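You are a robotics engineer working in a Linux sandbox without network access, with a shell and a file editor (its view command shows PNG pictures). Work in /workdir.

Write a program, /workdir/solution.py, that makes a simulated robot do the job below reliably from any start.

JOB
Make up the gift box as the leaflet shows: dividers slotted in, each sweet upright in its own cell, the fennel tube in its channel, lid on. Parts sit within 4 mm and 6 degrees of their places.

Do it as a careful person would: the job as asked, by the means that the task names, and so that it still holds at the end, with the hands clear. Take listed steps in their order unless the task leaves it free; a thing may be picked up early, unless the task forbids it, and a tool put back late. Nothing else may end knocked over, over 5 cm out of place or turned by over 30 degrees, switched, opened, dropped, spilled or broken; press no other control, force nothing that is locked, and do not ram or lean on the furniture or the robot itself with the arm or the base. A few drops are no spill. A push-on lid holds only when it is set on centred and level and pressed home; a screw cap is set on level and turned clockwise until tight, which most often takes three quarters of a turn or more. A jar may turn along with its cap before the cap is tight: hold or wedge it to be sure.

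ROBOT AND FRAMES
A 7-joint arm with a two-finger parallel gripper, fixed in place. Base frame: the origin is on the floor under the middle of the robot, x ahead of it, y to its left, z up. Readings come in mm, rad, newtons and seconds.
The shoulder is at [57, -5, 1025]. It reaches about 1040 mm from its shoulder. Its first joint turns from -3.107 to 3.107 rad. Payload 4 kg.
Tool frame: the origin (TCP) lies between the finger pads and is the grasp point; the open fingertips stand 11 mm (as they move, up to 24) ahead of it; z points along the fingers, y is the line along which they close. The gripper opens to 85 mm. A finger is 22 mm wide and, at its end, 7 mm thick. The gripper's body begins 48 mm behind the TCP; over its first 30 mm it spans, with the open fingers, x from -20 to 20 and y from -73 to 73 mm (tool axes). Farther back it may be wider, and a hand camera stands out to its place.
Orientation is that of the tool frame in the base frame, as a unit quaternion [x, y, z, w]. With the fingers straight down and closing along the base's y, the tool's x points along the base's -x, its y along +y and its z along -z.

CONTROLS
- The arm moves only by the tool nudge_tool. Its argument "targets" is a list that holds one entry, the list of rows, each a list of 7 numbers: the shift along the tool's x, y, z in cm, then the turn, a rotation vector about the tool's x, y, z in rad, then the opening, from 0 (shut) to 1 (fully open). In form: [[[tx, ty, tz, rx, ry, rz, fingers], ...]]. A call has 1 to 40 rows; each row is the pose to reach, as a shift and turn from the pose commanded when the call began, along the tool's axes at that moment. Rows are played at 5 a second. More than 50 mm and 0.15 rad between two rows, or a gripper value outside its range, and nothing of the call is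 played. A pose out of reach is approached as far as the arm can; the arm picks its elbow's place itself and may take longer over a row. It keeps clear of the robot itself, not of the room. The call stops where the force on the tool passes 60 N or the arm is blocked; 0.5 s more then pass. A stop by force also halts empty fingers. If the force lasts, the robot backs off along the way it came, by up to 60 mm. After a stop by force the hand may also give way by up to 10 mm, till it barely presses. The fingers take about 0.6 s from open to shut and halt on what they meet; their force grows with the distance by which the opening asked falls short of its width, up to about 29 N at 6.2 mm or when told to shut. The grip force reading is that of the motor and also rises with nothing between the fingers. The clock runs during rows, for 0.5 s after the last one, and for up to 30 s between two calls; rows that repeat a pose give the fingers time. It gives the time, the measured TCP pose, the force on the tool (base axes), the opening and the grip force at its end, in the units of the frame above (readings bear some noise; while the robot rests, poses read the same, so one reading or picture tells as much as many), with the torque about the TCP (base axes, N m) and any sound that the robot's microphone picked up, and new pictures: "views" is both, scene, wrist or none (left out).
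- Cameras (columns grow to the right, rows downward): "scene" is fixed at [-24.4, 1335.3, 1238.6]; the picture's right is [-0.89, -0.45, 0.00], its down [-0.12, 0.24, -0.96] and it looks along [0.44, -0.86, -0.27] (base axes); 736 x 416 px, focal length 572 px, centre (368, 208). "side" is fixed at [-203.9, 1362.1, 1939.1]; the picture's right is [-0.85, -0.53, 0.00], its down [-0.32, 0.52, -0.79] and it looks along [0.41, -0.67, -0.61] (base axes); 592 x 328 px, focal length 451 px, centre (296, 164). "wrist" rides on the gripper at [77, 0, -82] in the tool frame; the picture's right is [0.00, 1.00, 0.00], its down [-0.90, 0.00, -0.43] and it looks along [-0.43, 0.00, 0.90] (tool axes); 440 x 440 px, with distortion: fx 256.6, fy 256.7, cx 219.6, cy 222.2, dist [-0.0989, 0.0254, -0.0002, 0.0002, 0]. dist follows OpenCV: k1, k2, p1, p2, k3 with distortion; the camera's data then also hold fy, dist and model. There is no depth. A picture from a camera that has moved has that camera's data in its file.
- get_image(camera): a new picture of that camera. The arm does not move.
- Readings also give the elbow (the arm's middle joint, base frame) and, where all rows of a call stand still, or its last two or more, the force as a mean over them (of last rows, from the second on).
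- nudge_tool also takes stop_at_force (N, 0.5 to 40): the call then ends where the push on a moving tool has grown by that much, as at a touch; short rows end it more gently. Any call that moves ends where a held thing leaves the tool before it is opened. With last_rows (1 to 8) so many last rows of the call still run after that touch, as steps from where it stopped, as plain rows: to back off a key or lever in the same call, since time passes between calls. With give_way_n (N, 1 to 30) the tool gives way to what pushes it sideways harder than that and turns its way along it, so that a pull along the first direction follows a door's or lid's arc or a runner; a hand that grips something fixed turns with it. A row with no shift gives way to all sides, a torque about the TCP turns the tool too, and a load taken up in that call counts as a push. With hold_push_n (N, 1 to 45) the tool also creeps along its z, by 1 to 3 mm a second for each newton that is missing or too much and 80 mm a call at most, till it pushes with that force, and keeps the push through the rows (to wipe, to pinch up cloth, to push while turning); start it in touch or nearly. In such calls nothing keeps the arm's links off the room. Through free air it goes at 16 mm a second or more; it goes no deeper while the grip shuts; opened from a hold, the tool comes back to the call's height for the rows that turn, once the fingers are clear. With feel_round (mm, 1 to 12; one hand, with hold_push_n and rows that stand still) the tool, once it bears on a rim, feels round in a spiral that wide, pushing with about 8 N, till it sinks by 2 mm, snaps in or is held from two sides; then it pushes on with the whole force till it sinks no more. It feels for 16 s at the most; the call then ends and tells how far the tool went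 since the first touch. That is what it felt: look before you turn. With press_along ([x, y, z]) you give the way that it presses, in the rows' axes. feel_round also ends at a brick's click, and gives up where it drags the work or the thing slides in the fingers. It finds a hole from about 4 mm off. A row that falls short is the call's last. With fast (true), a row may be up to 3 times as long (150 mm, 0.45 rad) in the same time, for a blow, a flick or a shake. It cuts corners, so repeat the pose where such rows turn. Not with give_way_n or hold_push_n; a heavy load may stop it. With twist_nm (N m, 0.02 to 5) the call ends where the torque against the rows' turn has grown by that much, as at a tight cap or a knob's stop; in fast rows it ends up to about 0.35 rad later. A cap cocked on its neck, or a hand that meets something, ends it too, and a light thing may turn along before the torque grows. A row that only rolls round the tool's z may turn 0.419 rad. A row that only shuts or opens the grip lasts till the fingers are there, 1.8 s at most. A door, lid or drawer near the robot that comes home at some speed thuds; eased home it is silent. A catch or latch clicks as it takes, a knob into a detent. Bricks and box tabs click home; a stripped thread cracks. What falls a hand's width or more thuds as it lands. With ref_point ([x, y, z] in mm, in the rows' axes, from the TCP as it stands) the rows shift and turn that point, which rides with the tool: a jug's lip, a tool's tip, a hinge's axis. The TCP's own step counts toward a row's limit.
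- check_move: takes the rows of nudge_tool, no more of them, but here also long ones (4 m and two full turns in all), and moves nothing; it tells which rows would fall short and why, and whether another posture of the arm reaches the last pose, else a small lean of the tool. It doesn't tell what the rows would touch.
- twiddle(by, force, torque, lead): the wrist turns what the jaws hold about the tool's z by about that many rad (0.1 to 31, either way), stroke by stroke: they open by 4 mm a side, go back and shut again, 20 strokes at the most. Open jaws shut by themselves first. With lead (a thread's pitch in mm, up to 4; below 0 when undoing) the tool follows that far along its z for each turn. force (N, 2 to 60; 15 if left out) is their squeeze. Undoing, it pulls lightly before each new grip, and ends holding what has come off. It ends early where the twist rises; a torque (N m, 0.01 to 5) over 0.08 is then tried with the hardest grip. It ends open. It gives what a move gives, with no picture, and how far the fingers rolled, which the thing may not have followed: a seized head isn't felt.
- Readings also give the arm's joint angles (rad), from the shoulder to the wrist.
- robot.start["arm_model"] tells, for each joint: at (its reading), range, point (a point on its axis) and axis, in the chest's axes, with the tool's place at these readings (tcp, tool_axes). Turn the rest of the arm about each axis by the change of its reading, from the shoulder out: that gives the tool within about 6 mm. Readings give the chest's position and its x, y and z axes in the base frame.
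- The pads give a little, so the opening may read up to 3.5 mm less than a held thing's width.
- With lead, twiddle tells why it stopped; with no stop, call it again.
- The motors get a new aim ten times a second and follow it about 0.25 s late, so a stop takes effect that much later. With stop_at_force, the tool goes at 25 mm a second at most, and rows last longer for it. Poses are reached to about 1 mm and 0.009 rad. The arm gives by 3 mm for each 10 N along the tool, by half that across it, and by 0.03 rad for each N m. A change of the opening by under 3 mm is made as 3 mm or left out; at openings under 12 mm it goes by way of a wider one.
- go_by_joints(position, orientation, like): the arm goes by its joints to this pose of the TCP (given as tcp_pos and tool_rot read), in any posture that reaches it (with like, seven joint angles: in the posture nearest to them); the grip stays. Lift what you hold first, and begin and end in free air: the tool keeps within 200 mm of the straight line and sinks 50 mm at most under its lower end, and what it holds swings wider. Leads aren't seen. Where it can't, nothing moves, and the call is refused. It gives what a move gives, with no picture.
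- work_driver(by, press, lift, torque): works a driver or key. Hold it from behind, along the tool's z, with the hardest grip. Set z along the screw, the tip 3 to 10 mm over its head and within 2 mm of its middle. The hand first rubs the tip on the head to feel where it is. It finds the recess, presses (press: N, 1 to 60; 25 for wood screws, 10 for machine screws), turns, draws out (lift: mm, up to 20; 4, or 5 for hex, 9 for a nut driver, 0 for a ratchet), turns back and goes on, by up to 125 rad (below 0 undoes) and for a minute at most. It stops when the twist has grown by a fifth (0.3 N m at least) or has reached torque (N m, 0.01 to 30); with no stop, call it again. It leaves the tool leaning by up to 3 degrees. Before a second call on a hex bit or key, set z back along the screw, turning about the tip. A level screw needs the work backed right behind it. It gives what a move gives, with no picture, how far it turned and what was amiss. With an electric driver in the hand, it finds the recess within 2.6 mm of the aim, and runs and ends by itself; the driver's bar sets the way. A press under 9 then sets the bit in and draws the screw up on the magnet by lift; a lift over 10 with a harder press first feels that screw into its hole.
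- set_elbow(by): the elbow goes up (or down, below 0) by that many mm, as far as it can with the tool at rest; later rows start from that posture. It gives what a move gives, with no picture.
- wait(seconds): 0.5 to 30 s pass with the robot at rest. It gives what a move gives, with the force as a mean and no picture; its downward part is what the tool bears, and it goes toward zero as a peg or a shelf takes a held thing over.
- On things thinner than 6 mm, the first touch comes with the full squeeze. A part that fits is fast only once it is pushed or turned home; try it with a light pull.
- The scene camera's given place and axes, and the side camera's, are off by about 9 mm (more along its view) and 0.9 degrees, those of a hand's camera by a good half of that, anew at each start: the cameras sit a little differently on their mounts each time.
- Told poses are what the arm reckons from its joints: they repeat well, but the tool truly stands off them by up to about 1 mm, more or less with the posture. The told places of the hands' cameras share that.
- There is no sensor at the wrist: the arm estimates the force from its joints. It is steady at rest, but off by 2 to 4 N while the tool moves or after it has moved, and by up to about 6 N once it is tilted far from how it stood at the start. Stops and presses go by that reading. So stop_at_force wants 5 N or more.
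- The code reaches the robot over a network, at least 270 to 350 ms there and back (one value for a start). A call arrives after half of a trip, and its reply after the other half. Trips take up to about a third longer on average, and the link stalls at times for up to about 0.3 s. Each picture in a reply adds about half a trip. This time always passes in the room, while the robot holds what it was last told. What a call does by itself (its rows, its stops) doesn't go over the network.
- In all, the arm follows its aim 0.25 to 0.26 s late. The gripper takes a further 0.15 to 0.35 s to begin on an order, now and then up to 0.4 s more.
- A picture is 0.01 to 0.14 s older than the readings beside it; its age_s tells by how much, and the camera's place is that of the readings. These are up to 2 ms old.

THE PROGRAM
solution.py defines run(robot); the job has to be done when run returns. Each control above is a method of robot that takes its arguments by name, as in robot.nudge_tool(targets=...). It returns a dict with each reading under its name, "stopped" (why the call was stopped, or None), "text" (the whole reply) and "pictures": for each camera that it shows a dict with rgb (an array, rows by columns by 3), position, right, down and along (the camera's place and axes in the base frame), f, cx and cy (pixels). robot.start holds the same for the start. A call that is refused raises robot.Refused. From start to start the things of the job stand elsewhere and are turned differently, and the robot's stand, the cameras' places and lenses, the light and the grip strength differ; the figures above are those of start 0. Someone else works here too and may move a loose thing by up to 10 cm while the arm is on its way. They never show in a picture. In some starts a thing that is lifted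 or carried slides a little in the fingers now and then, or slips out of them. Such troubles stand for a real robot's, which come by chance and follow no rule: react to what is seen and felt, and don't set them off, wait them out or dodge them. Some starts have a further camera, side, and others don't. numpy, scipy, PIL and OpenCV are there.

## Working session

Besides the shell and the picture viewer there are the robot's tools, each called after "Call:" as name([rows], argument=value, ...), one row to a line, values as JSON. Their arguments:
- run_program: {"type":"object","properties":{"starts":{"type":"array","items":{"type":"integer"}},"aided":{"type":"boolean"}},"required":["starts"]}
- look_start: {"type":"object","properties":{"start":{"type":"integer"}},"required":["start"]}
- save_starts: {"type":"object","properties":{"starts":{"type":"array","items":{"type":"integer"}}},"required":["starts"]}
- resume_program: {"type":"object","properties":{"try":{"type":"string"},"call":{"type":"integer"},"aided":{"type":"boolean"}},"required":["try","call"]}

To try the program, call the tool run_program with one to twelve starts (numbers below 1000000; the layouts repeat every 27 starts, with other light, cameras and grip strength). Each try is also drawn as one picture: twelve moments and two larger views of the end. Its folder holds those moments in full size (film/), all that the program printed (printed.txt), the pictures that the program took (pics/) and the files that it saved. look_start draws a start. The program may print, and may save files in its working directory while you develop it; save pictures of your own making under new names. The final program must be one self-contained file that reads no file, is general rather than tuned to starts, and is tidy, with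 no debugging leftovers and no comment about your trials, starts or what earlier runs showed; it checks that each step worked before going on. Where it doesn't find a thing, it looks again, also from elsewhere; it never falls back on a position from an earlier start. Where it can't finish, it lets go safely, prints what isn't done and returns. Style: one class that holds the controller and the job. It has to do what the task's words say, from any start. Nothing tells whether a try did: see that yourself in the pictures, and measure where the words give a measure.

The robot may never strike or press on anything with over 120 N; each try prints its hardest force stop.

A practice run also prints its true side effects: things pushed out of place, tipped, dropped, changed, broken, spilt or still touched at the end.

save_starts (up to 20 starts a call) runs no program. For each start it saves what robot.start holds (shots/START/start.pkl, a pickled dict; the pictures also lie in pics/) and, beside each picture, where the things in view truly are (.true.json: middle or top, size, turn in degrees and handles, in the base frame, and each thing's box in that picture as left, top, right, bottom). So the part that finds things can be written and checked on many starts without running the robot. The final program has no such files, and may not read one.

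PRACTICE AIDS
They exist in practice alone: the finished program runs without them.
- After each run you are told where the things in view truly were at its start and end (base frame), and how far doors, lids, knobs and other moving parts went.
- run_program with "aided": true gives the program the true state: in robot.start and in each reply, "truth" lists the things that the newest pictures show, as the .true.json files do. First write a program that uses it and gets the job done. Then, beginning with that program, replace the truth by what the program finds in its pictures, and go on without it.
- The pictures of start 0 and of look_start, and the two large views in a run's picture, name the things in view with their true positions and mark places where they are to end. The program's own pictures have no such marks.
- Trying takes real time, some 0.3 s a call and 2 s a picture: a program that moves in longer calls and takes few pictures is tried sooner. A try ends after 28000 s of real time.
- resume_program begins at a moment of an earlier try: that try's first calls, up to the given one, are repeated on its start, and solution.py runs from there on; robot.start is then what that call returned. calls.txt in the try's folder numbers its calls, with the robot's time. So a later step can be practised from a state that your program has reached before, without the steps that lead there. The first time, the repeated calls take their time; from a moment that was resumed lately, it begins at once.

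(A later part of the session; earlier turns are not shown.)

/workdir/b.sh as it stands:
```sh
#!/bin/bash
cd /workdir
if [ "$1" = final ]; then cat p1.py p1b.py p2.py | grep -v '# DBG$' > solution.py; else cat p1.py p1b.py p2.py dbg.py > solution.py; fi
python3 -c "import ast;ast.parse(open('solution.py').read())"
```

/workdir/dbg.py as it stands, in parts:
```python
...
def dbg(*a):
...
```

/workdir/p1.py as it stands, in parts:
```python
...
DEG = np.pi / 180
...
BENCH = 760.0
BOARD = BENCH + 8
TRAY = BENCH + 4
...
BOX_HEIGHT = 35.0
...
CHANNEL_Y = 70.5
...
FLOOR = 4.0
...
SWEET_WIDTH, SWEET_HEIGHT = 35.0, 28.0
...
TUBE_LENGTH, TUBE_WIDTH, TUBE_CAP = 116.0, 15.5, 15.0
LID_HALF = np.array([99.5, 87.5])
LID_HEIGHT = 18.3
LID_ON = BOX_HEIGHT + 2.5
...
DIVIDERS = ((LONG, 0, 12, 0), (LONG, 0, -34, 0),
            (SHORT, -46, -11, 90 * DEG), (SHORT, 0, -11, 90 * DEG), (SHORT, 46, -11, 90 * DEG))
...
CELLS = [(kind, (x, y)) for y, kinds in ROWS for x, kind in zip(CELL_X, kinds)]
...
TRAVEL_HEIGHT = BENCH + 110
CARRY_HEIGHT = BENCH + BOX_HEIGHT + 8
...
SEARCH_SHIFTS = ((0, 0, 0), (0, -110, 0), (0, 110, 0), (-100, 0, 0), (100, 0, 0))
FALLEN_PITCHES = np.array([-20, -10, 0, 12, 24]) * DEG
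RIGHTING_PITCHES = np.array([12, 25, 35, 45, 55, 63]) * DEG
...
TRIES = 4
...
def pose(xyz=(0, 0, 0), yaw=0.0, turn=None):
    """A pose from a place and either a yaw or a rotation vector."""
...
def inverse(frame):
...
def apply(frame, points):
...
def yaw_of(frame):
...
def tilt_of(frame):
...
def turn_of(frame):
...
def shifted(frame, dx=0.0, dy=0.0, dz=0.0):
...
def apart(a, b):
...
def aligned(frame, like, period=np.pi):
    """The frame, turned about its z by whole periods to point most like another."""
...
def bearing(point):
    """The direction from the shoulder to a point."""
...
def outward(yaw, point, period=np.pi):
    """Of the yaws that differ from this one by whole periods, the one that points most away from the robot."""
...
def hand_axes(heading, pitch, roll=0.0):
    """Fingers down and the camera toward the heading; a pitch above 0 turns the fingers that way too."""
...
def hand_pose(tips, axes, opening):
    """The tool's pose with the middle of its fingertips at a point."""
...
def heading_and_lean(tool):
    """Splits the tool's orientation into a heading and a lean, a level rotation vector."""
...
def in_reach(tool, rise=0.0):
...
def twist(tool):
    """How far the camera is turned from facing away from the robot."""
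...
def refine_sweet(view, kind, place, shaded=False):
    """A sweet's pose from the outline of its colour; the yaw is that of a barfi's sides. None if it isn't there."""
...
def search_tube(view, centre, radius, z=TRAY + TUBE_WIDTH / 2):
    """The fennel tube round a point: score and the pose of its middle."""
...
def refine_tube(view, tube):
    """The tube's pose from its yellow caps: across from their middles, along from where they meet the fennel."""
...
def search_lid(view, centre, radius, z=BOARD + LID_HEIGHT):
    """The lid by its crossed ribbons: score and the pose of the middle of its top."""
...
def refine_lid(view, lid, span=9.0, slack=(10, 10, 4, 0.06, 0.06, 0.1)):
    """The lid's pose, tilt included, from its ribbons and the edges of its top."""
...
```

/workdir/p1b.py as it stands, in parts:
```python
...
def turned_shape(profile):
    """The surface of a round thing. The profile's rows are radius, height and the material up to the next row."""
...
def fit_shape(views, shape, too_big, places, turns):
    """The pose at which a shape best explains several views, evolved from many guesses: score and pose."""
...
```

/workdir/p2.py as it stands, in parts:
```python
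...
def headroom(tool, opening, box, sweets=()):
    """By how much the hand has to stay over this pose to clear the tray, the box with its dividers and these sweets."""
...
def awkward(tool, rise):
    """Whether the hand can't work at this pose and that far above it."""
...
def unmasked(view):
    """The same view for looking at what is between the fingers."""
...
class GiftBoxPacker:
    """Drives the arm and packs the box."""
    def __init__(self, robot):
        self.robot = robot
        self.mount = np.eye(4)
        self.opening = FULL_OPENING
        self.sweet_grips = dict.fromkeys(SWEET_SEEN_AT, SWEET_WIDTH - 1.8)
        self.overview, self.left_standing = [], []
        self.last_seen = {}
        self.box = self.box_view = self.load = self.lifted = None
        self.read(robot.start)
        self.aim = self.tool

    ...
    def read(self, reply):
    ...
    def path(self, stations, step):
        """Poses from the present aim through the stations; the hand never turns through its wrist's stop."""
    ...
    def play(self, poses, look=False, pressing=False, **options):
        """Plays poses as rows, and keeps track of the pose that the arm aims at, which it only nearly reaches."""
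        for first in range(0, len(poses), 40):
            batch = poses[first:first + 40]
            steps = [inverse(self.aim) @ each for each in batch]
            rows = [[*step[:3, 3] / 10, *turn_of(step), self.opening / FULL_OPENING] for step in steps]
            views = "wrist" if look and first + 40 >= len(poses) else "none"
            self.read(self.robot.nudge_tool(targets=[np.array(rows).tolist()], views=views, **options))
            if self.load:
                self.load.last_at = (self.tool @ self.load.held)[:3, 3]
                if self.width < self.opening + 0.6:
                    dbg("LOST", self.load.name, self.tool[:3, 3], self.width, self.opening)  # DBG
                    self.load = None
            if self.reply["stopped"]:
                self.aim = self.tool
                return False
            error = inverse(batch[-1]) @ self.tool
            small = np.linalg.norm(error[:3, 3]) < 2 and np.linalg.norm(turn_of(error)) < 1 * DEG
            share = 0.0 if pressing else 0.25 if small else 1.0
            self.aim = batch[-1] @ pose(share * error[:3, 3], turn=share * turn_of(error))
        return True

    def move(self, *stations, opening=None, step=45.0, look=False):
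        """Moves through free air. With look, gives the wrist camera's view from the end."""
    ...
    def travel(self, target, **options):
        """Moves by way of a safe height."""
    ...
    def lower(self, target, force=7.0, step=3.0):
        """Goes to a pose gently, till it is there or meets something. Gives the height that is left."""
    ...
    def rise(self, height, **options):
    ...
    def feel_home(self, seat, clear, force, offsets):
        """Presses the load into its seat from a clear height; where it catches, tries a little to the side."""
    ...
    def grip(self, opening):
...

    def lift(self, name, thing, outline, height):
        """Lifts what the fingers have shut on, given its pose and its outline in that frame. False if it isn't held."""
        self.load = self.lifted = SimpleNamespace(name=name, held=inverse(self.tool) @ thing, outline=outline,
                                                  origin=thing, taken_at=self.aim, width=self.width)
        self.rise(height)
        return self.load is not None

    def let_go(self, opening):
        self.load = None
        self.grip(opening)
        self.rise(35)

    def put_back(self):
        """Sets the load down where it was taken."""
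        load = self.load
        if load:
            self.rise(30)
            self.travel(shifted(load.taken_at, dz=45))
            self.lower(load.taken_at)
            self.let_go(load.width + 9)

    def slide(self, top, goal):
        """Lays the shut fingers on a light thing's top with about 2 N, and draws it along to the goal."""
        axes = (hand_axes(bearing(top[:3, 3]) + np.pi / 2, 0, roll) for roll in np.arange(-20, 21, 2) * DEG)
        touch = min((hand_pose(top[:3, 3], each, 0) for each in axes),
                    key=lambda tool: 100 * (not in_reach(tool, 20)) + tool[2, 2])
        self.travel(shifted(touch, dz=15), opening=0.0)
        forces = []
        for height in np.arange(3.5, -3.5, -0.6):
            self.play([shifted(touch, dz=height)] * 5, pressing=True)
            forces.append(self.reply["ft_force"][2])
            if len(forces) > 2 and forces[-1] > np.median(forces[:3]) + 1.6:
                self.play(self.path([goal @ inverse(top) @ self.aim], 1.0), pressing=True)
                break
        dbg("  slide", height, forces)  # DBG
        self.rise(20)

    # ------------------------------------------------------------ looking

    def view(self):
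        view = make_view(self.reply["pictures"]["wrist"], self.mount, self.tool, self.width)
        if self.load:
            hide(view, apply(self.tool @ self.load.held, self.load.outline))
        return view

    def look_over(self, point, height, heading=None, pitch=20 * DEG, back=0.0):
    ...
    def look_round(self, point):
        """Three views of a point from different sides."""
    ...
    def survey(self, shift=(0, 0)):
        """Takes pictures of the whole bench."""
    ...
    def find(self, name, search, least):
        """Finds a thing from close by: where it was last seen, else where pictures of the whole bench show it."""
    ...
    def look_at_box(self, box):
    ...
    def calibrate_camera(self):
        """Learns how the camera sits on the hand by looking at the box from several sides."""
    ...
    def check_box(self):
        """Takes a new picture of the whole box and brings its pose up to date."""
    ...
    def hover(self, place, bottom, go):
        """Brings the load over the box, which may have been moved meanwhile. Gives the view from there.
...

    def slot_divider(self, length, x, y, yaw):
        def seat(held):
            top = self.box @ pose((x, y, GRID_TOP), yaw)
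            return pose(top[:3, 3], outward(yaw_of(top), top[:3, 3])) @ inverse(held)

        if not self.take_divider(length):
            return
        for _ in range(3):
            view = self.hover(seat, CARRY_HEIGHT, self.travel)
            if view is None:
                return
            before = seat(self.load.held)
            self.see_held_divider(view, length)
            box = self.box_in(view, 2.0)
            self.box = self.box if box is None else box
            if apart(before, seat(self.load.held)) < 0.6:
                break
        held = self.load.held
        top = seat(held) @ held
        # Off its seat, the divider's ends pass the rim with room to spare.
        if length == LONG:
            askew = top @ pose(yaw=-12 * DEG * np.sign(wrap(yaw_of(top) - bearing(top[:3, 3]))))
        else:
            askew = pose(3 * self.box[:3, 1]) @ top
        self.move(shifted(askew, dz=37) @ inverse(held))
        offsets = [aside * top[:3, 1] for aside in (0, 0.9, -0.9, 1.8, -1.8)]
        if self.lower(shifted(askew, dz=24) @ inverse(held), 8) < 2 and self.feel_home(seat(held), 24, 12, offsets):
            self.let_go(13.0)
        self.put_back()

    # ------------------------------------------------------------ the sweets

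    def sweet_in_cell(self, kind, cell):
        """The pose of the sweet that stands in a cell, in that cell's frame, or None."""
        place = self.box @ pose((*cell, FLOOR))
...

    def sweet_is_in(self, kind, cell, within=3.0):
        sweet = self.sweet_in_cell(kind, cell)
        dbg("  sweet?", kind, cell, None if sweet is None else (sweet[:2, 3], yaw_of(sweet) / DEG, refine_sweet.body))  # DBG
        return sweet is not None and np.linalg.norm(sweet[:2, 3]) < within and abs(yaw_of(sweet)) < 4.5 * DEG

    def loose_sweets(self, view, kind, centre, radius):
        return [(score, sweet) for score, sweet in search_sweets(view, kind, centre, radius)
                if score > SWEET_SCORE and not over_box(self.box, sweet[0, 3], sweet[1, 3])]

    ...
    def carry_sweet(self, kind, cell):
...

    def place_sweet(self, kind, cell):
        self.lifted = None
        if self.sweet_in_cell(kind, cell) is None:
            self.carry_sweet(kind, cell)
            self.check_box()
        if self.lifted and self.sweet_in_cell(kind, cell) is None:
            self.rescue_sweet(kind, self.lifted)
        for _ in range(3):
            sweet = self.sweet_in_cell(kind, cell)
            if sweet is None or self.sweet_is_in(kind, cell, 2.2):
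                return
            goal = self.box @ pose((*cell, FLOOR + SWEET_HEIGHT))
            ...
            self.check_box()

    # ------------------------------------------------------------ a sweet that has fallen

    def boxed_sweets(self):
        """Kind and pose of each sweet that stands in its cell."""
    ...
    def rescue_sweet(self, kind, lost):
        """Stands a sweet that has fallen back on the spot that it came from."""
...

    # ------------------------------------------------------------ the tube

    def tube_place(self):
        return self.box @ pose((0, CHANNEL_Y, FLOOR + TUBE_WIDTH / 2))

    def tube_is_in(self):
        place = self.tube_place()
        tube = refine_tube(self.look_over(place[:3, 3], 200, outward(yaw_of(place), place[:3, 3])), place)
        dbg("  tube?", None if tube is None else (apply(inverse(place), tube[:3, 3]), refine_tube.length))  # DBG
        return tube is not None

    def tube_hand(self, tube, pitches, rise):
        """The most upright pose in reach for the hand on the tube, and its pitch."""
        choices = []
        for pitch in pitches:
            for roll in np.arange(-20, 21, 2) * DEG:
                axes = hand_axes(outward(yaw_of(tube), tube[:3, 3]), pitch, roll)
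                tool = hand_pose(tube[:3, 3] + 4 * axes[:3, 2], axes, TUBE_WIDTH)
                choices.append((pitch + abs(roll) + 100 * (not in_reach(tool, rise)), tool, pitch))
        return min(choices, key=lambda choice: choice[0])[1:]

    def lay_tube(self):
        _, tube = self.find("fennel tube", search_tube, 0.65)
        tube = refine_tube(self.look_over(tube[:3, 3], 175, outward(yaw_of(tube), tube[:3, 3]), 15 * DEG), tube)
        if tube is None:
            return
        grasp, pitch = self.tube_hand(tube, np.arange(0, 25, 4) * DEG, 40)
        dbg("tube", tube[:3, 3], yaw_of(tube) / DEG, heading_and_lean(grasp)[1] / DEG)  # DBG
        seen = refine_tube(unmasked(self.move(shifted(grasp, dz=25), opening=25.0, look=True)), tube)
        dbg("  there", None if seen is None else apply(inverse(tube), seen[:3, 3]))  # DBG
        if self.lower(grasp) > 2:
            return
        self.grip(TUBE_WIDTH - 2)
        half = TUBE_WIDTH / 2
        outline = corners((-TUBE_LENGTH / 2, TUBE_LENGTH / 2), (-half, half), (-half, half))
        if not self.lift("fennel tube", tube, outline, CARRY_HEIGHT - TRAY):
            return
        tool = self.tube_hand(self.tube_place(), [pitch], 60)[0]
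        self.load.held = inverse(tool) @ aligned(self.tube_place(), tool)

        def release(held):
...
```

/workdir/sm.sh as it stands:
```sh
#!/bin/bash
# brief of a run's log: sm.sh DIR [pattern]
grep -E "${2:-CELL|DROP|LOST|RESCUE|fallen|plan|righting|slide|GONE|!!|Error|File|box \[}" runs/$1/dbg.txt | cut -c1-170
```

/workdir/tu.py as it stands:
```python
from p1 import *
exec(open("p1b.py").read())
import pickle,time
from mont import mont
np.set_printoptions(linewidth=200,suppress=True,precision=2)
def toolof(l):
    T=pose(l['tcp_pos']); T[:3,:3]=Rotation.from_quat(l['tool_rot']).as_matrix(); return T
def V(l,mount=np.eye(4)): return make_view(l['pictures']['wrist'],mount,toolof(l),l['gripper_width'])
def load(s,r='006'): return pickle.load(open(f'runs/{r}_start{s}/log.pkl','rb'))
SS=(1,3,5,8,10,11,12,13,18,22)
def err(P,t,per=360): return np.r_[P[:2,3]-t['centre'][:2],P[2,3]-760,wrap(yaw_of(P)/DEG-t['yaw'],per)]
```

```bash
cd /workdir && python3 - <<'EOF'
s=open('p2.py').read()
# ---- holding
a=s.index('    def lift(self'); b=s.index('    # ------------------------------------------------------------ looking')
s=s[:a]+'''    def lift(self, name, thing, outline, height):
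        """Lifts what the fingers have shut on, given its pose and its outline in that frame. False if it isn't held."""
        self.load = self.lifted = SimpleNamespace(name=name, held=inverse(self.tool) @ thing, outline=outline,
                                                  origin=thing, rest=self.aim, width=self.width)
        self.rise(height)
        return self.load is not None

    def let_go(self, opening):
        self.load = None
        self.grip(opening)
        self.rise(35)

    def put_back(self):
        """Sets the load down at its place of rest, if it is still held."""
        load = self.load
        if load:
            self.rise(25)
            self.travel(shifted(load.rest, dz=45), step=25.0)
        if self.load:
            self.lower(load.rest)
            self.let_go(load.width + 9)

    def slide(self, touch, opening, change):
        """Lays a fingertip on a light thing's top with about 2 N, and draws it along by a change of pose."""
        self.travel(shifted(touch, dz=25), opening=opening)
        forces = []
        if self.lower(shifted(touch, dz=4), 5.0) < 1.5:
            for height in np.arange(3.5, -3.5, -0.6):
                self.play([shifted(touch, dz=height)] * 5, pressing=True)
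                forces.append(self.reply["ft_force"][2])
                if len(forces) > 3 and forces[-1] > np.median(forces[:-1]) + 1.7:
                    self.play(self.path([change @ self.aim], 1.0), pressing=True)
                    break
        dbg("  slide", forces)  # DBG
        self.rise(25)

'''+s[b:]
s=s.replace('''                self.load.last_at = (self.tool @ self.load.held)[:3, 3]
                if self.width < self.opening + 0.6:
                    dbg("LOST", self.load.name, self.tool[:3, 3], self.width, self.opening)  # DBG
                    self.load = None''','''                self.load.last_at = (self.tool @ self.load.held)[:3, 3]
                if self.width < self.opening + 0.6:
                    dbg("LOST", self.load.name, self.tool[:3, 3], self.width, self.opening)  # DBG
                    self.last_seen[self.load.name], self.load = self.load.last_at, None''')
s=s.replace('''        self.last_seen = {}
''','''        self.last_seen, self.homes = {}, {}
''')
# ---- sweets
a=s.index('    def sweet_is_in'); b=s.index('    def loose_sweets')
s=s[:a]+'''    def sweet_is_in(self, kind, cell, within=3.7, turn=5.5 * DEG):
        sweet = self.sweet_in_cell(kind, cell)
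        dbg("  sweet?", kind, cell, None if sweet is None else (sweet[:2, 3], yaw_of(sweet) / DEG, refine_sweet.body))  # DBG
        return sweet is not None and np.linalg.norm(sweet[:2, 3]) < within and abs(yaw_of(sweet)) < turn

'''+s[b:]
a=s.index('    def place_sweet'); b=s.index('    # ------------------------------------------------------------ a sweet that has fallen')
s=s[:a]+'''    def centre_sweet(self, kind, cell):
        """Draws a sweet that stands off the middle of its cell there."""
        for _ in range(3):
            sweet = self.sweet_in_cell(kind, cell)
            if sweet is None or self.sweet_is_in(kind, cell, 2.4, 4 * DEG):
                return
            goal = self.box @ pose((*cell, FLOOR + SWEET_HEIGHT))
            top = goal @ sweet
            axes = (hand_axes(bearing(top[:3, 3]) + np.pi / 2, 0, roll) for roll in ROLLS)
            touch = min((hand_pose(top[:3, 3], each, 0) for each in axes),
                        key=lambda tool: 100 * (not in_reach(tool, 25)) + tool[2, 2])
            self.slide(touch, 0.0, goal @ pose(-0.2 * sweet[:3, 3]) @ inverse(top))
            self.check_box()

    def place_sweet(self, kind, cell):
        if self.sweet_in_cell(kind, cell) is None:
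            self.lifted = None
            self.carry_sweet(kind, cell)
            self.check_box()
            if self.lifted and self.sweet_in_cell(kind, cell) is None:
                self.rescue_sweet(kind, self.lifted)
        self.centre_sweet(kind, cell)

'''+s[b:]
a=s.index('    # ------------------------------------------------------------ the tube')
s=s[:a]+'''    # ------------------------------------------------------------ the tube

    def tube_place(self):
        return self.box @ pose((0, CHANNEL_Y, FLOOR + TUBE_WIDTH / 2))

    def tube_offset(self):
        """How far along the channel the tube lies from its place, or None if it isn't in the channel."""
        place = self.tube_place()
        view = self.look_over(place[:3, 3], 200, outward(yaw_of(place), place[:3, 3]), back=20)
        for along in (0, -20, 20):
            tube = refine_tube(view, place @ pose((along, 0, 0)))
            offset = None if tube is None else apply(inverse(place), tube[:3, 3])
            dbg("  tube?", offset, getattr(refine_tube, "length", 0))  # DBG
            if offset is not None and abs(offset[0]) < 34 and abs(offset[1]) < 4:
                return offset[0]
        return None

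    def tube_is_in(self):
        offset = self.tube_offset()
        return offset is not None and abs(offset) < 3.7

    def tube_hand(self, tube, pitches, rise):
        """The most upright pose in reach for the hand on the tube, and its pitch."""
        choices = []
        for pitch, roll in product(pitches, ROLLS):
            axes = hand_axes(outward(yaw_of(tube), tube[:3, 3]), pitch, roll)
            tool = hand_pose(tube[:3, 3] + 4 * axes[:3, 2], axes, TUBE_WIDTH)
            choices.append((pitch + abs(roll) + 100 * (not in_reach(tool, rise)), tool, pitch))
        return min(choices, key=lambda choice: choice[0])[1:]

    def find_tube(self):
        def search(view, centre, radius):
            heights = (TRAY + TUBE_WIDTH / 2, BENCH + BOX_HEIGHT)
            return max((search_tube(view, centre, radius, z) for z in heights), key=lambda entry: entry[0])

        return self.find("fennel tube", search, 0.55)[1]

    def carry_tube(self):
        tube = pose((*self.find_tube()[:2, 3], TRAY + TUBE_WIDTH / 2))
        view = self.look_over(tube[:3, 3], 175, pitch=15 * DEG, back=15)
        tube = refine_tube(view, search_tube(view, tube[:3, 3], 20)[1])
        if tube is None:
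            return
        self.homes.setdefault("fennel tube", tube)
        grasp, pitch = self.tube_hand(tube, np.arange(0, 25, 4) * DEG, 40)
        dbg("tube", tube[:3, 3], yaw_of(tube) / DEG, heading_and_lean(grasp)[1] / DEG)  # DBG
        seen = refine_tube(unmasked(self.move(shifted(grasp, dz=25), opening=25.0, look=True)), tube)
        dbg("  there", None if seen is None else apply(inverse(tube), seen[:3, 3]))  # DBG
        if seen is None or apart(seen, tube) > 4 or self.lower(grasp) > 2:
            return
        self.grip(TUBE_WIDTH - 2)
        if not self.lift("fennel tube", tube, TUBE_OUTLINE, CARRY_HEIGHT - TRAY):
            return
        # The tube is round, so the hand may lean otherwise at the channel than it did at the tray.
        tool = self.tube_hand(self.tube_place(), [pitch], 60)[0]
        facing = aligned(self.tube_place(), tool)
        self.load.held = inverse(tool) @ facing

        def release(held):
            tool = aligned(self.tube_place(), facing) @ inverse(held)
            return shifted(tool, dz=headroom(tool, TUBE_WIDTH + 5, self.box))

        view = self.hover(release, CARRY_HEIGHT, self.move)
        if view is None:
            return
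        expected = view.tool @ self.load.held
        seen = refine_tube(unmasked(view), expected)
        dbg("  held", None if seen is None else apply(inverse(expected), seen[:3, 3]), self.width, self.reply["finger_force"])  # DBG
        if seen is not None and apart(seen, expected) > 2:
            self.load.held = self.load.held @ pose((apply(inverse(expected), seen[:3, 3])[0], 0, 0))
            self.move(shifted(self.aim, *(release(self.load.held) - self.aim)[:2, 3]))
        if self.load and self.lower(release(self.load.held)) < 2:
            self.let_go(TUBE_WIDTH + 5)
        self.put_back()

    def rescue_tube(self):
        """Lays the tube back on the tray from wherever it has fallen."""
        guess = self.find_tube()
        score, tube = fit_tube(self.look_round(guess[:3, 3]), guess)
        others = [sweet for _, sweet in self.boxed_sweets()]
        choices = []
        for along, pitch, roll in product(range(-44, 45, 4), np.array([12, 24]) * DEG, ROLLS[::5]):
            axes = hand_axes(outward(yaw_of(tube), tube[:3, 3]), pitch, roll)
            tool = hand_pose(apply(tube, (along, 0, 0)) + 3 * axes[:3, 2], axes, TUBE_WIDTH)
            over = headroom(tool, TUBE_WIDTH + 6, self.box, others)
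            cost = 3 * over + abs(along) / 15 + 4 * (pitch + abs(roll)) + 100 * (not in_reach(tool, 50))
            choices.append((cost, shifted(tool, dz=over)))
        grasp = min(choices, key=lambda choice: choice[0])[1]
        dbg("  fallen tube", score, tube[:3, 3], yaw_of(tube) / DEG, tilt_of(tube) / DEG, min(choice[0] for choice in choices))  # DBG
        self.travel(shifted(grasp, dz=35), opening=TUBE_WIDTH + 6)
        self.lower(grasp, 5.0)
        self.grip(TUBE_WIDTH - 4)
        if self.lift("fennel tube", tube, TUBE_OUTLINE, 40):
            rests = (self.homes["fennel tube"] @ pose((0, 0, 1), half) @ pose(turn=(roll, 0, 0)) @ inverse(self.load.held)
                     for half in (0, np.pi) for roll in 2 * ROLLS)
            self.load.rest = min(rests, key=lambda tool: 100 * awkward(tool, 45) + twist(tool) + 10 * tool[2, 2])
            self.last_seen["fennel tube"] = self.homes["fennel tube"][:3, 3]
            self.put_back()

    def centre_tube(self, offset):
        """Draws the tube along the channel with one finger; the other stays outside the box."""
        top = self.box @ pose((offset, CHANNEL_Y, FLOOR + TUBE_WIDTH))
        tool, pitch = self.tube_hand(top, np.arange(12, 25, 4) * DEG, 30)
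        axes = pose(turn=turn_of(tool))
        aside = 11 * np.sign(axes[:3, 1] @ self.box[:3, 1]) * axes[:3, 1]
        touch = hand_pose(top[:3, 3] + aside + [0, 0, 11 * np.sin(pitch)], axes, 15)
        self.slide(touch, 15.0, pose(-(offset + np.sign(offset)) * self.box[:3, 0]))

    def lay_tube(self):
        offset = self.tube_offset() if "fennel tube" in self.homes else None
        if offset is None:
            if self.lifted and self.lifted.name == "fennel tube":
                self.rescue_tube()
                self.check_box()
            self.carry_tube()
        else:
            self.centre_tube(offset)
        self.check_box()

    # ------------------------------------------------------------ the lid

    def lid_pose(self, place, held):
        """The tool's pose with the held lid at a place, either way round."""
        return min((place @ pose(yaw=half) @ inverse(held) for half in (0, np.pi)), key=twist)

    def lid_place(self):
        return self.box @ pose((0, 0, LID_ON))

    def lid_is_on(self):
        place = self.lid_place()
        fit = refine_lid(self.look_at_box(self.box), place)
        dbg("  lid?", fit and (apply(inverse(place), fit.pose[:3, 3]), turn_of(inverse(place) @ fit.pose) / DEG, len(fit.hits)))  # DBG
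        return fit is not None and apart(fit.pose, place) < 3.5 and tilt_of(fit.pose) < 1.5 * DEG

    def see_lid(self):
        """The pose of the middle of the lid's top, on its board or wherever it has fallen; or None."""
        def search(view, centre, radius):
            heights = BOARD + LID_HEIGHT + np.array([0, 14, 27] if "lid" in self.homes else [0])
            return max((search_lid(view, centre, radius, z) for z in heights), key=lambda entry: entry[0])

        lid = self.find("lid", search, 0.55)[1]
        view = self.look_over(lid[:3, 3], 250, back=35)
        fit = refine_lid(view, search(view, lid[:3, 3], 20)[1], 10.0, (10, 10, 12, 0.2, 0.2, 0.1))
        return fit and fit.pose

    def take_lid(self):
        """Lifts the lid by its bow. The load's frame is the middle of its top."""
        lid = self.see_lid()
        if lid is None:
            return False
        home = self.homes.setdefault("lid", lid)
        dbg("lid", lid[:3, 3], turn_of(lid) / DEG)  # DBG
        choices = []
        for pitch, turn in product(np.arange(10, 42, 2) * DEG, np.arange(0, 360, 10) * DEG):
            held = inverse(hand_pose((0, 0, 2 + 11 * np.sin(pitch)), hand_axes(turn, pitch), 32))
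            tools = (lid @ inverse(held), self.lid_pose(self.lid_place(), held), self.lid_pose(home, held))
            cost = 4 * pitch + twist(tools[0]) + twist(tools[1]) + 100 * sum(awkward(tool, 45) for tool in tools)
            choices.append((cost, tools[0]))
        grasp = min(choices, key=lambda choice: choice[0])[1]
        fit = refine_lid(self.travel(shifted(grasp, dz=30), opening=55.0, look=True), lid)
        dbg("  there", fit and (apply(inverse(lid), fit.pose[:3, 3]), len(fit.hits)))  # DBG
        if fit is None or apart(fit.pose, lid) > 4 or self.lower(grasp) > 2:
            return False
        self.grip(0.0)
        if not self.lift("lid", lid, np.zeros((1, 3)), 50):
            return False
        self.load.rest = self.lid_pose(home, self.load.held)
        return True

    def seat_lid(self):
        for _ in range(2):
            view = self.travel(shifted(self.lid_pose(self.lid_place(), self.load.held), dz=25), step=25.0, look=True)
            if not self.load:
                return
            fit = refine_lid(view, view.tool @ self.load.held)
            dbg("  held", fit and ((inverse(view.tool @ self.load.held) @ fit.pose)[:3, 3], turn_of(inverse(view.tool @ self.load.held) @ fit.pose) / DEG, len(fit.hits)), self.width)  # DBG
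            if fit is not None:
                self.load.held = inverse(view.tool) @ fit.pose
        offsets = [self.box[:3, :2] @ shift for shift in ((0, 0), (1.5, 1.5), (-1.5, -1.5), (1.5, -1.5), (-1.5, 1.5))]
        if self.feel_home(self.lid_pose(self.lid_place(), self.load.held), 22, 15, offsets):
            self.last_seen["lid"] = self.box[:3, 3]
            self.let_go(50.0)

    def close_lid(self):
        """Puts the lid on. One that lies askew on the box, or won't go on, first goes back to its board."""
        if self.take_lid() and apart(self.load.origin, self.box) > 240:
            self.seat_lid()
        if self.load:
            self.last_seen["lid"] = self.homes["lid"][:3, 3]
            self.put_back()
            if apart(pose(self.last_seen["lid"]), self.box) > 240:
                self.check_box()
                self.fill_cells()

    # ------------------------------------------------------------ the steps

    def achieve(self, attempt, is_done, *which):
        for _ in range(TRIES + 1):
            attempt(*which)
            if is_done(*which):
                return
        raise RuntimeError("several tries failed")

    def find_things(self):
        self.survey()
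        self.calibrate_camera()
        self.check_box()

    def slot_dividers(self):
        for divider in DIVIDERS:
            self.achieve(self.slot_divider, self.divider_is_in, *divider)

    def fill_cells(self):
        """Puts each sweet in its cell, or back to its middle. No sweet is carried over an empty cell."""
        found = [sweet[:3, 3] for view in self.overview for kind in ("barfi", "peda")
                 for _, sweet in self.loose_sweets(view, kind, view.camera[:3, 3] + [60, 0, 0], 240)]
        tray = apply(inverse(self.box), np.median(found or [self.box[:3, 3]], axis=0))
        for kind, cell in sorted(CELLS, key=lambda entry: np.linalg.norm(tray[:2] - entry[1])):
            self.achieve(self.place_sweet, self.sweet_is_in, kind, cell)

    def run(self):
        steps = [("finding the box", self.find_things),
                 ("slotting in the dividers", self.slot_dividers),
                 ("putting the sweets in their cells", self.fill_cells),
                 ("laying the fennel tube in its channel", lambda: self.achieve(self.lay_tube, self.tube_is_in)),
                 ("checking the sweets once more", self.fill_cells),
                 ("putting the lid on", lambda: self.achieve(self.close_lid, self.lid_is_on))]
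        for number, (_, step) in enumerate(steps):
            try:
                step()
            except (RuntimeError, self.robot.Refused) as trouble:
                traceback.print_exc(file=_out)  # DBG
                print(f"Stopped: {trouble}. Not done: {'; '.join(name for name, _ in steps[number:])}.")
                self.withdraw()
                return
        print("The gift box is made up.")

    def withdraw(self):
        """Sets down what is held and takes the hand clear."""
        try:
            self.put_back()
            self.rise(max(20.0, TRAVEL_HEIGHT - self.aim[2, 3]))
        except (RuntimeError, self.robot.Refused) as trouble:
            print(f"The hand could not be taken clear: {trouble}.")


def run(robot):
    GiftBoxPacker(robot).run()
'''
s=s.replace("    def slot_divider(self, length, x, y, yaw):","    def carry_divider(self, length, x, y, yaw):")
s=s.replace('''            self.let_go(13.0)
        self.put_back()
''','''            self.let_go(13.0)
        self.put_back()

    def slot_divider(self, *divider):
        self.carry_divider(*divider)
        self.check_box()
''')
open('p2.py','w').write(s)
s=open('p1.py').read()
s=s.replace('FALLEN_PITCHES =','ROLLS = np.arange(-20, 21, 2) * DEG\nFALLEN_PITCHES =')
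s=s.replace('LID_HALF =','TUBE_OUTLINE = np.array(list(product((-1, 1), repeat=3))) * [TUBE_LENGTH, TUBE_WIDTH, TUBE_WIDTH] / 2\nLID_HALF =',1)
open('p1.py','w').write(s)
s=open('p1b.py').read()
s+='''

def fit_tube(views, guess):
    """The tube, level or not, near a guess: score and the pose of its middle."""
    radius, end, joint = TUBE_WIDTH / 2, TUBE_LENGTH / 2, TUBE_LENGTH / 2 - TUBE_CAP
    shape = turned_shape(((0, -end, "cap"), (radius, -end, "cap"), (radius, -joint, "fennel"),
                          (radius, joint, "cap"), (radius, end, "cap"), (0, end, None)))
    random = np.random.default_rng(0)
    places = random.uniform((*guess[:2, 3] - 20, BENCH + 7), (*guess[:2, 3] + 20, BENCH + 50), (8000, 3))
    angles = random.uniform(-1, 1, (8000, 2)) * [10 * DEG, 20 * DEG] + [yaw_of(guess), np.pi / 2]
    score, tube = fit_shape(views, shape, [np.ones((45, 45), np.uint8)], places, Rotation.from_euler("ZY", angles))
    x, y, z = tube[:3, 2]
    return score, pose(tube[:3, 3], np.arctan2(y, x)) @ pose(turn=(0, -np.arcsin(z), 0))
'''
open('p1b.py','w').write(s)
EOF
./b.sh
```

```text
(no output)
```

Call:
run_program(starts=[7,9,14,15,16,17], aided=true)

```text
start 7: the program ran to its end; ended at 838 s after 335 calls; force stops 0; side effects: none; picture: runs/022_start7/film.png
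truly, at the start (base frame, mm): open gift box middle [715.0, 145.0, 777.0], turned 124.0 degrees; long divider middle [670.0, 420.0, 778.0], turned 0.0 degrees; long divider middle [670.0, 395.0, 778.0], turned 0.0 degrees; short divider middle [670.0, 370.0, 778.0], turned 0.0 degrees; short divider middle [670.0, 345.0, 778.0], turned 0.0 degrees; short divider middle [670.0, 320.0, 778.0], turned 0.0 degrees; gift box lid middle [681.0, 572.0, 786.0], turned -31.0 degrees; orange laddu middle [601.0, -68.0, 778.0], turned -88.0 degrees; orange laddu middle [604.0, -131.0, 778.0], turned -88.0 degrees; orange laddu middle [606.0, -195.0, 778.0], turned -88.0 degrees; pistachio barfi middle [653.0, -65.0, 778.0], turned -88.0 degrees; pistachio barfi middle [655.0, -129.0, 778.0], turned -88.0 degrees; pistachio barfi middle [658.0, -193.0, 778.0], turned -88.0 degrees; brown peda middle [705.0, -63.0, 778.0], turned -88.0 degrees; brown peda middle [707.0, -127.0, 778.0], turned -88.0 degrees; brown peda middle [710.0, -191.0, 778.0], turned -88.0 degrees
truly, at the end (base frame, mm): open gift box middle [715.0, 145.0, 777.0], turned 124.0 degrees; long divider middle [705.0, 138.0, 774.0], turned -56.0 degrees; long divider middle [743.0, 164.0, 774.0], turned -56.0 degrees; short divider middle [724.0, 151.0, 774.0], turned 34.0 degrees; short divider middle [751.0, 113.0, 774.0], turned 34.0 degrees; short divider middle [698.0, 189.0, 774.0], turned 34.0 degrees; gift box lid middle [715.0, 145.0, 797.0], turned -56.0 degrees; orange laddu middle [749.0, 195.0, 778.0], turned -52.0 degrees; orange laddu middle [737.0, 133.0, 778.0], turned -41.0 degrees; orange laddu middle [725.0, 68.0, 778.0], turned -118.0 degrees; pistachio barfi middle [699.0, 106.0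, 778.0], turned -56.0 degrees; pistachio barfi middle [724.0, 234.0, 778.0], turned -56.0 degrees; pistachio barfi middle [711.0, 169.0, 778.0], turned -56.0 degrees; brown peda middle [686.0, 208.0, 778.0], turned -141.0 degrees; brown peda middle [800.0, 120.0, 778.0], turned -42.0 degrees; brown peda middle [672.0, 145.0, 778.0], turned -45.0 degrees
The gift box is made up.

start 9: the program ran to its end; ended at 752 s after 296 calls; force stops 0; side effects: none; picture: runs/022_start9/film.png
truly, at the start (base frame, mm): open gift box middle [719.0, 74.0, 777.0], turned 113.0 degrees; long divider middle [666.0, 374.0, 778.0], turned -5.0 degrees; long divider middle [664.0, 349.0, 778.0], turned -5.0 degrees; short divider middle [662.0, 324.0, 778.0], turned -5.0 degrees; short divider middle [660.0, 299.0, 778.0], turned -5.0 degrees; short divider middle [658.0, 274.0, 778.0], turned -5.0 degrees; gift box lid middle [663.0, 541.0, 786.0], turned -97.0 degrees; orange laddu middle [607.0, -113.0, 778.0], turned -95.0 degrees; orange laddu middle [601.0, -177.0, 778.0], turned -95.0 degrees; orange laddu middle [595.0, -240.0, 778.0], turned -95.0 degrees; pistachio barfi middle [659.0, -118.0, 778.0], turned -95.0 degrees; pistachio barfi middle [653.0, -182.0, 778.0], turned -95.0 degrees; pistachio barfi middle [647.0, -245.0, 778.0], turned -95.0 degrees; brown peda middle [711.0, -123.0, 778.0], turned -95.0 degrees; brown peda middle [705.0, -186.0, 778.0], turned -95.0 degrees; brown peda middle [699.0, -250.0, 778.0], turned -95.0 degrees
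truly, at the end (base frame, mm): open gift box middle [719.0, 75.0, 777.0], turned 113.0 degrees; long divider middle [709.0, 70.0, 774.0], turned -66.0 degrees; long divider middle [751.0, 88.0, 774.0], turned -67.0 degrees; short divider middle [730.0, 79.0, 774.0], turned 23.0 degrees; short divider middle [748.0, 37.0, 774.0], turned 23.0 degrees; short divider middle [711.0, 122.0, 774.0], turned 23.0 degrees; gift box lid middle [720.0, 76.0, 797.0], turned -66.0 degrees; orange laddu middle [714.0, -3.0, 778.0], turned -156.0 degrees; orange laddu middle [739.0, 57.0, 778.0], turned -57.0 degrees; orange laddu middle [762.0, 118.0, 778.0], turned -51.0 degrees; pistachio barfi middle [696.0, 40.0, 778.0], turned -66.0 degrees; pistachio barfi middle [719.0, 100.0, 778.0], turned -66.0 degrees; pistachio barfi middle [743.0, 160.0, 778.0], turned -67.0 degrees; brown peda middle [702.0, 142.0, 778.0], turned -158.0 degrees; brown peda middle [798.0, 35.0, 778.0], turned -54.0 degrees; brown peda middle [677.0, 83.0, 778.0], turned -47.0 degrees
The gift box is made up.

start 14: the program ran to its end; ended at 987 s after 380 calls; force stops 0; side effects: none; picture: runs/022_start14/film.png
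truly, at the start (base frame, mm): open gift box middle [592.0, 106.0, 777.0], turned 104.0 degrees; long divider middle [524.0, 353.0, 778.0], turned -1.0 degrees; long divider middle [523.0, 328.0, 778.0], turned -1.0 degrees; short divider middle [523.0, 303.0, 778.0], turned -1.0 degrees; short divider middle [523.0, 278.0, 778.0], turned -1.0 degrees; short divider middle [523.0, 253.0, 778.0], turned -1.0 degrees; gift box lid middle [489.0, 533.0, 785.0], turned 93.0 degrees; orange laddu middle [450.0, -126.0, 778.0], turned -88.0 degrees; orange laddu middle [452.0, -190.0, 778.0], turned -88.0 degrees; orange laddu middle [454.0, -254.0, 778.0], turned -88.0 degrees; pistachio barfi middle [502.0, -125.0, 778.0], turned -88.0 degrees; pistachio barfi middle [504.0, -189.0, 778.0], turned -88.0 degrees; pistachio barfi middle [506.0, -253.0, 778.0], turned -88.0 degrees; brown peda middle [554.0, -123.0, 778.0], turned -88.0 degrees; brown peda middle [556.0, -187.0, 778.0], turned -88.0 degrees; brown peda middle [558.0, -251.0, 778.0], turned -88.0 degrees
truly, at the end (base frame, mm): open gift box middle [593.0, 105.0, 777.0], turned 104.0 degrees; long divider middle [581.0, 103.0, 774.0], turned -76.0 degrees; long divider middle [626.0, 114.0, 774.0], turned -76.0 degrees; short divider middle [604.0, 108.0, 774.0], turned 14.0 degrees; short divider middle [615.0, 64.0, 774.0], turned 14.0 degrees; short divider middle [592.0, 153.0, 774.0], turned 14.0 degrees; gift box lid middle [489.0, 534.0, 785.0], turned 93.0 degrees; orange laddu middle [577.0, 31.0, 778.0], turned -138.0 degrees; orange laddu middle [642.0, 142.0, 778.0], turned -43.0 degrees; orange laddu middle [609.0, 86.0, 778.0], turned -37.0 degrees; pistachio barfi middle [631.0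, 186.0, 778.0], turned -75.0 degrees; pistachio barfi middle [563.0, 75.0, 778.0], turned 14.0 degrees; pistachio barfi middle [597.0, 135.0, 778.0], turned -78.0 degrees; brown peda middle [587.0, 175.0, 778.0], turned 31.0 degrees; brown peda middle [665.0, 54.0, 778.0], turned -59.0 degrees; brown peda middle [552.0, 118.0, 778.0], turned -40.0 degrees
Stopped: no peda was found. Not done: checking the sweets once more; putting the lid on.

start 15: the program ran to its end; ended at 821 s after 329 calls; force stops 0; side effects: none; picture: runs/022_start15/film.png
truly, at the start (base frame, mm): open gift box middle [639.0, 111.0, 777.0], turned -83.0 degrees; long divider middle [608.0, 360.0, 778.0], turned 0.0 degrees; long divider middle [608.0, 335.0, 778.0], turned 0.0 degrees; short divider middle [608.0, 310.0, 778.0], turned 0.0 degrees; short divider middle [608.0, 285.0, 778.0], turned 0.0 degrees; short divider middle [608.0, 260.0, 778.0], turned 0.0 degrees; gift box lid middle [595.0, 488.0, 786.0], turned -171.0 degrees; orange laddu middle [504.0, -89.0, 778.0], turned -88.0 degrees; orange laddu middle [506.0, -153.0, 778.0], turned -88.0 degrees; orange laddu middle [508.0, -217.0, 778.0], turned -88.0 degrees; pistachio barfi middle [556.0, -88.0, 778.0], turned -88.0 degrees; pistachio barfi middle [558.0, -152.0, 778.0], turned -88.0 degrees; pistachio barfi middle [560.0, -216.0, 778.0], turned -88.0 degrees; brown peda middle [608.0, -86.0, 778.0], turned -88.0 degrees; brown peda middle [610.0, -150.0, 778.0], turned -88.0 degrees; brown peda middle [612.0, -214.0, 778.0], turned -88.0 degrees
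truly, at the end (base frame, mm): open gift box middle [564.0, 95.0, 777.0], turned -84.0 degrees; long divider middle [531.0, 92.0, 774.0], turned 96.0 degrees; long divider middle [577.0, 96.0, 774.0], turned 96.0 degrees; short divider middle [554.0, 94.0, 774.0], turned 6.0 degrees; short divider middle [549.0, 140.0, 774.0], turned 6.0 degrees; short divider middle [558.0, 48.0, 774.0], turned 6.0 degrees; gift box lid middle [565.0, 95.0, 797.0], turned 96.0 degrees; orange laddu middle [510.0, 66.0, 778.0], turned -71.0 degrees; orange laddu middle [551.0, 118.0, 778.0], turned -58.0 degrees; orange laddu middle [592.0, 168.0, 778.0], turned 31.0 degrees; pistachio barfi middle [597.0, 122.0, 778.0], turned -83.0 degrees; pistachio barfi middle [555.0, 72.0, 778.0], turned -84.0 degrees; pistachio barfi middle [515.0, 22.0, 778.0], turned -83.0 degrees; brown peda middle [601.0, 76.0, 778.0], turned -68.0 degrees; brown peda middle [501.0, 157.0, 778.0], turned -63.0 degrees; brown peda middle [560.0, 27.0, 778.0], turned -157.0 degrees
The gift box is made up.

start 16: the program ran to its end; ended at 924 s after 372 calls; force stops 0; side effects: none; picture: runs/022_start16/film.png
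truly, at the start (base frame, mm): open gift box middle [618.0, 135.0, 777.0], turned 3.0 degrees; long divider middle [600.0, 363.0, 778.0], turned 0.0 degrees; long divider middle [600.0, 338.0, 778.0], turned 0.0 degrees; short divider middle [600.0, 313.0, 778.0], turned 0.0 degrees; short divider middle [600.0, 288.0, 778.0], turned 0.0 degrees; short divider middle [600.0, 263.0, 778.0], turned 0.0 degrees; gift box lid middle [599.0, 486.0, 786.0], turned -90.0 degrees; orange laddu middle [499.0, -96.0, 778.0], turned -90.0 degrees; orange laddu middle [499.0, -160.0, 778.0], turned -90.0 degrees; orange laddu middle [499.0, -224.0, 778.0], turned -90.0 degrees; pistachio barfi middle [551.0, -96.0, 778.0], turned -90.0 degrees; pistachio barfi middle [551.0, -160.0, 778.0], turned -90.0 degrees; pistachio barfi middle [551.0, -224.0, 778.0], turned -90.0 degrees; brown peda middle [603.0, -97.0, 778.0], turned -90.0 degrees; brown peda middle [603.0, -161.0, 778.0], turned -90.0 degrees; brown peda middle [603.0, -225.0, 778.0], turned -90.0 degrees
truly, at the end (base frame, mm): open gift box middle [617.0, 134.0, 777.0], turned 4.0 degrees; long divider middle [617.0, 146.0, 774.0], turned 4.0 degrees; long divider middle [620.0, 101.0, 774.0], turned 4.0 degrees; short divider middle [664.0, 126.0, 774.0], turned 94.0 degrees; short divider middle [572.0, 120.0, 774.0], turned 94.0 degrees; short divider middle [619.0, 123.0, 774.0], turned 94.0 degrees; gift box lid middle [618.0, 134.0, 797.0], turned -176.0 degrees; orange laddu middle [644.0, 80.0, 778.0], turned 22.0 degrees; orange laddu middle [594.0, 122.0, 778.0], turned -68.0 degrees; orange laddu middle [546.0, 164.0, 778.0], turned -61.0 degrees; pistachio barfi middle [591.0, 169.0, 778.0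], turned -85.0 degrees; pistachio barfi middle [641.0, 123.0, 778.0], turned -86.0 degrees; pistachio barfi middle [691.0, 82.0, 778.0], turned -86.0 degrees; brown peda middle [637.0, 170.0, 778.0], turned -72.0 degrees; brown peda middle [685.0, 128.0, 778.0], turned -65.0 degrees; brown peda middle [552.0, 73.0, 778.0], turned -69.0 degrees
The gift box is made up.

start 17: the program ran to its end; ended at 947 s after 364 calls; force stops 0; side effects: none; picture: runs/022_start17/film.png
truly, at the start (base frame, mm): open gift box middle [633.0, 166.0, 777.0], turned 111.0 degrees; long divider middle [568.0, 424.0, 778.0], turned -1.0 degrees; long divider middle [568.0, 399.0, 778.0], turned -1.0 degrees; short divider middle [567.0, 374.0, 778.0], turned -1.0 degrees; short divider middle [567.0, 349.0, 778.0], turned -1.0 degrees; short divider middle [566.0, 324.0, 778.0], turned -1.0 degrees; gift box lid middle [598.0, 561.0, 786.0], turned -170.0 degrees; orange laddu middle [499.0, -41.0, 778.0], turned -83.0 degrees; orange laddu middle [507.0, -105.0, 778.0], turned -83.0 degrees; orange laddu middle [515.0, -168.0, 778.0], turned -83.0 degrees; pistachio barfi middle [550.0, -35.0, 778.0], turned -83.0 degrees; pistachio barfi middle [558.0, -98.0, 778.0], turned -83.0 degrees; pistachio barfi middle [566.0, -162.0, 778.0], turned -83.0 degrees; brown peda middle [602.0, -28.0, 778.0], turned -83.0 degrees; brown peda middle [610.0, -92.0, 778.0], turned -83.0 degrees; brown peda middle [618.0, -155.0, 778.0], turned -83.0 degrees
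truly, at the end (base frame, mm): open gift box middle [548.0, 160.0, 777.0], turned 113.0 degrees; long divider middle [537.0, 155.0, 774.0], turned -67.0 degrees; long divider middle [579.0, 173.0, 774.0], turned -67.0 degrees; short divider middle [558.0, 164.0, 774.0], turned 23.0 degrees; short divider middle [576.0, 122.0, 774.0], turned 23.0 degrees; short divider middle [540.0, 207.0, 774.0], turned 23.0 degrees; gift box lid middle [549.0, 160.0, 797.0], turned 113.0 degrees; orange laddu middle [543.0, 84.0, 778.0], turned -141.0 degrees; orange laddu middle [567.0, 144.0, 778.0], turned -52.0 degrees; orange laddu middle [592.0, 203.0, 778.0], turned -42.0 degrees; pistachio barfi middle [550.0, 185.0, 778.0], turned -67.0 degrees; pistachio barfi middle [525.0, 125.0, 778.0], turned -67.0 degrees; pistachio barfi middle [573.0, 246.0, 778.0], turned -67.0 degrees; brown peda middle [507.0, 169.0, 778.0], turned -59.0 degrees; brown peda middle [625.0, 119.0, 778.0], turned -52.0 degrees; brown peda middle [532.0, 228.0, 778.0], turned 64.0 degrees
The gift box is made up.
```

```bash
cd /workdir && python3 ev.py 022; for d in runs/022*; do echo $d $(cat $d/printed.txt); ./sm.sh ${d#runs/} "LOST|fallen |slide|GONE|!! [^s]|Error|tube\?|lid\?" | cut -c1-120 | head -12; done
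```

```text
14 DIV 1.0 z14 t2 lid 441.4 z25 t3 y-11 1.9 1.2 0.7 0.7(1) 1.8(0) 5.1(-2) 0.4 2.2 1.7
15 lid 1.0 z37 t0 y0 0.3 1.3 0.8 0.8(1) 1.1(0) 1.7(1) 0.3 1.1 1.8
16 lid 1.0 z37 t0 y0 1.3 1.0 0.3 1.8(1) 1.7(0) 1.2(0) 0.7 1.6 0.7
17 lid 1.0 z37 t0 y0 1.2 0.9 0.7 1.0(0) 0.3(0) 0.6(0) 1.5 2.4 0.9
7 lid 0.0 z37 t0 y0 1.0 0.9 0.5 0.4(0) 0.3(0) 1.2(0) 0.6 0.9 1.2
9 lid 1.4 z37 t0 y1 0.8 1.4 0.7 0.3(1) 1.2(1) 1.7(0) 0.8 1.3 0.9
runs/022_start14 Stopped: no peda was found. Not done: checking the sweets once more; putting the lid on.
#112 LOST barfi [524.4 -80.3 837.8] 33.20 33.20
#121   fallen 0.07 [ 511.7 -103.   772.5] 135.52
#127   fallen 0.44 [ 510.87 -154.97  782.86] 79.08
#142   fallen 0.71 [ 505.14 -190.39  774.48] 22.88
#208 LOST barfi [552.9  -6.6 837.6] 33.20 33.36
#217   fallen 0.71 [544.95 -50.41 771.03] 11.47
#265   slide (1.10 0.80 0.70 0.60 1.00 1.10 0.80 1.50 1.60 3.30)
#284 LOST barfi [ 496.8 -123.   838.5] 33.60 33.64
#292   fallen 0.72 [ 502.31 -121.44  773.35] 26.35
#299 LOST barfi [616.3 155.3 843.4] 33.60 33.74
#308   fallen 0.42 [631.35 109.94 801.75] 121.64
#325   fallen 0.42 [ 514.18 -119.99  782.21] 110.70
runs/022_start15 The gift box is made up.
#122   slide (0.50 0.50 -0.40 -0.40 1.50 1.90 1.80 1.90 2.40 3.60)
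#169   slide (0.90 0.90 0.40 0.40 0.70 1.00 1.00 1.20 3.50)
#193   slide (0.80 0.70 2.30 2.50 1.70 1.80 2.80 3.90)
#274   slide (-0.20 -0.20 1.20 1.10 1.00 2.10 2.00 2.50 2.40 4.00)
#290   tube? [-1.4   0.91  0.  ] 101.80
#299   slide (-2.50 -2.40 -1.10 -1.10 -1.40 0.50)
#313   slide (-0.50 -0.20 0.40 0.30 0.80 0.30 0.20 1.70 3.20)
#328   lid? ([0.22 0.71 0.15] [-0.03 -0.16  0.12] 110)
runs/022_start16 The gift box is made up.
#105   slide (0.10 0.20 0.10 0.30 0.40 0.40 2.60)
#109   GONE
#136   slide (-0.10 0.10 -0.10 -0.10 -0.40 -0.30 1.40 2.30)
#159   slide (-0.90 -0.70 -1.00 -0.90 -0.60 -0.60 1.70)
#198   slide (-0.30 -0.30 -0.10 -0.20 -0.10 -0.10 1.10 2.70)
#222   slide (-1.20 -0.90 -0.80 -0.80 -1.30 -1.10 0.10 1.30)
#258   slide (-1.20 -1.30 -1.40 -1.20 -1.10 -1.10 1.40)
#303   slide (-0.40 -0.50 -0.70 -0.60 -0.40 -0.50 1.90)
#332   tube? [-0.   -1.59  0.  ] 101.80
#343   slide (-1.40 -1.40 -1.20 -1.20 -1.10 0.20 0.20 1.60)
#356   slide (-1.40 -1.40 -1.60 -1.70 -1.40 -0.40 -0.30 1.10)
#371   lid? ([ 0.86 -0.85  0.04] [-0.17 -0.16 -0.17] 109)
runs/022_start17 The gift box is made up.
#107   slide (1.80 1.80 1.80 1.40 1.40 1.30 2.30 3.80)
#147   slide (1.40 1.70 1.70 1.90 2.00 2.30 3.70)
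#182   slide (1.90 1.80 1.80 2.00 1.70 1.60 3.00 4.30)
#206   slide (2.10 1.50 2.00 2.00 2.10 2.00 2.90 4.30)
#263   slide (2.00 2.00 1.70 1.80 1.70 2.20 2.30 4.00)
#272 LOST peda [588.6 -42.9 837.8] 34.00 33.77
#281   fallen 0.60 [598.05 -95.61 776.8 ] 7.88
#300 LOST barfi [483.5 131.2 891.7] 33.60 33.50
#308   fallen 0.36 [491.6  130.22 796.35] 13.39
#323   fallen 0.71 [ 571.12 -164.62  775.58] 30.29
#350   tube? [-0.    0.97  0.  ] 101.40
#363   lid? ([-0.69 -1.11  0.04] [0.15 0.19 0.11] 110)
runs/022_start7 The gift box is made up.
#117   slide (-0.10 -0.10 -0.30 -0.20 0.20 0.10 0.70 0.40 2.50)
#156   slide (0.50 0.70 0.30 0.80 0.30 0.60 0.60 1.80 1.70 3.00)
#182   slide (0.30 0.20 0.20 0.20 0.70 0.60 0.20 1.30 1.50 3.20)
#208   slide (0.20 0.40 0.20 0.30 0.30 0.30 0.40 2.20)
#245   slide (1.20 1.10 1.00 1.00 0.70 1.00 0.60 1.90 2.30 3.40)
#307   tube? [-0.8   0.28  0.  ] 101.40
#319   slide (-0.80 -0.40 -0.50 -0.60 -0.30 -0.60 -0.50 0.50 2.10)
#334   lid? ([-0.32 -0.51  0.46] [ 0.26  0.19 -0.23] 109)
runs/022_start9 The gift box is made up.
#183   slide (0.00 0.00 0.20 0.20 0.50 0.40 0.30 1.00 2.70)
#268   tube? [0.4  0.17 0.  ] 101.40
#280   slide (-0.20 -0.20 -0.10 -0.60 -0.70 -0.70 -0.70 -0.70 1.50)
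#295   lid? ([ 0.11 -0.98 -0.01] [0.24 0.1  0.15] 110)
```

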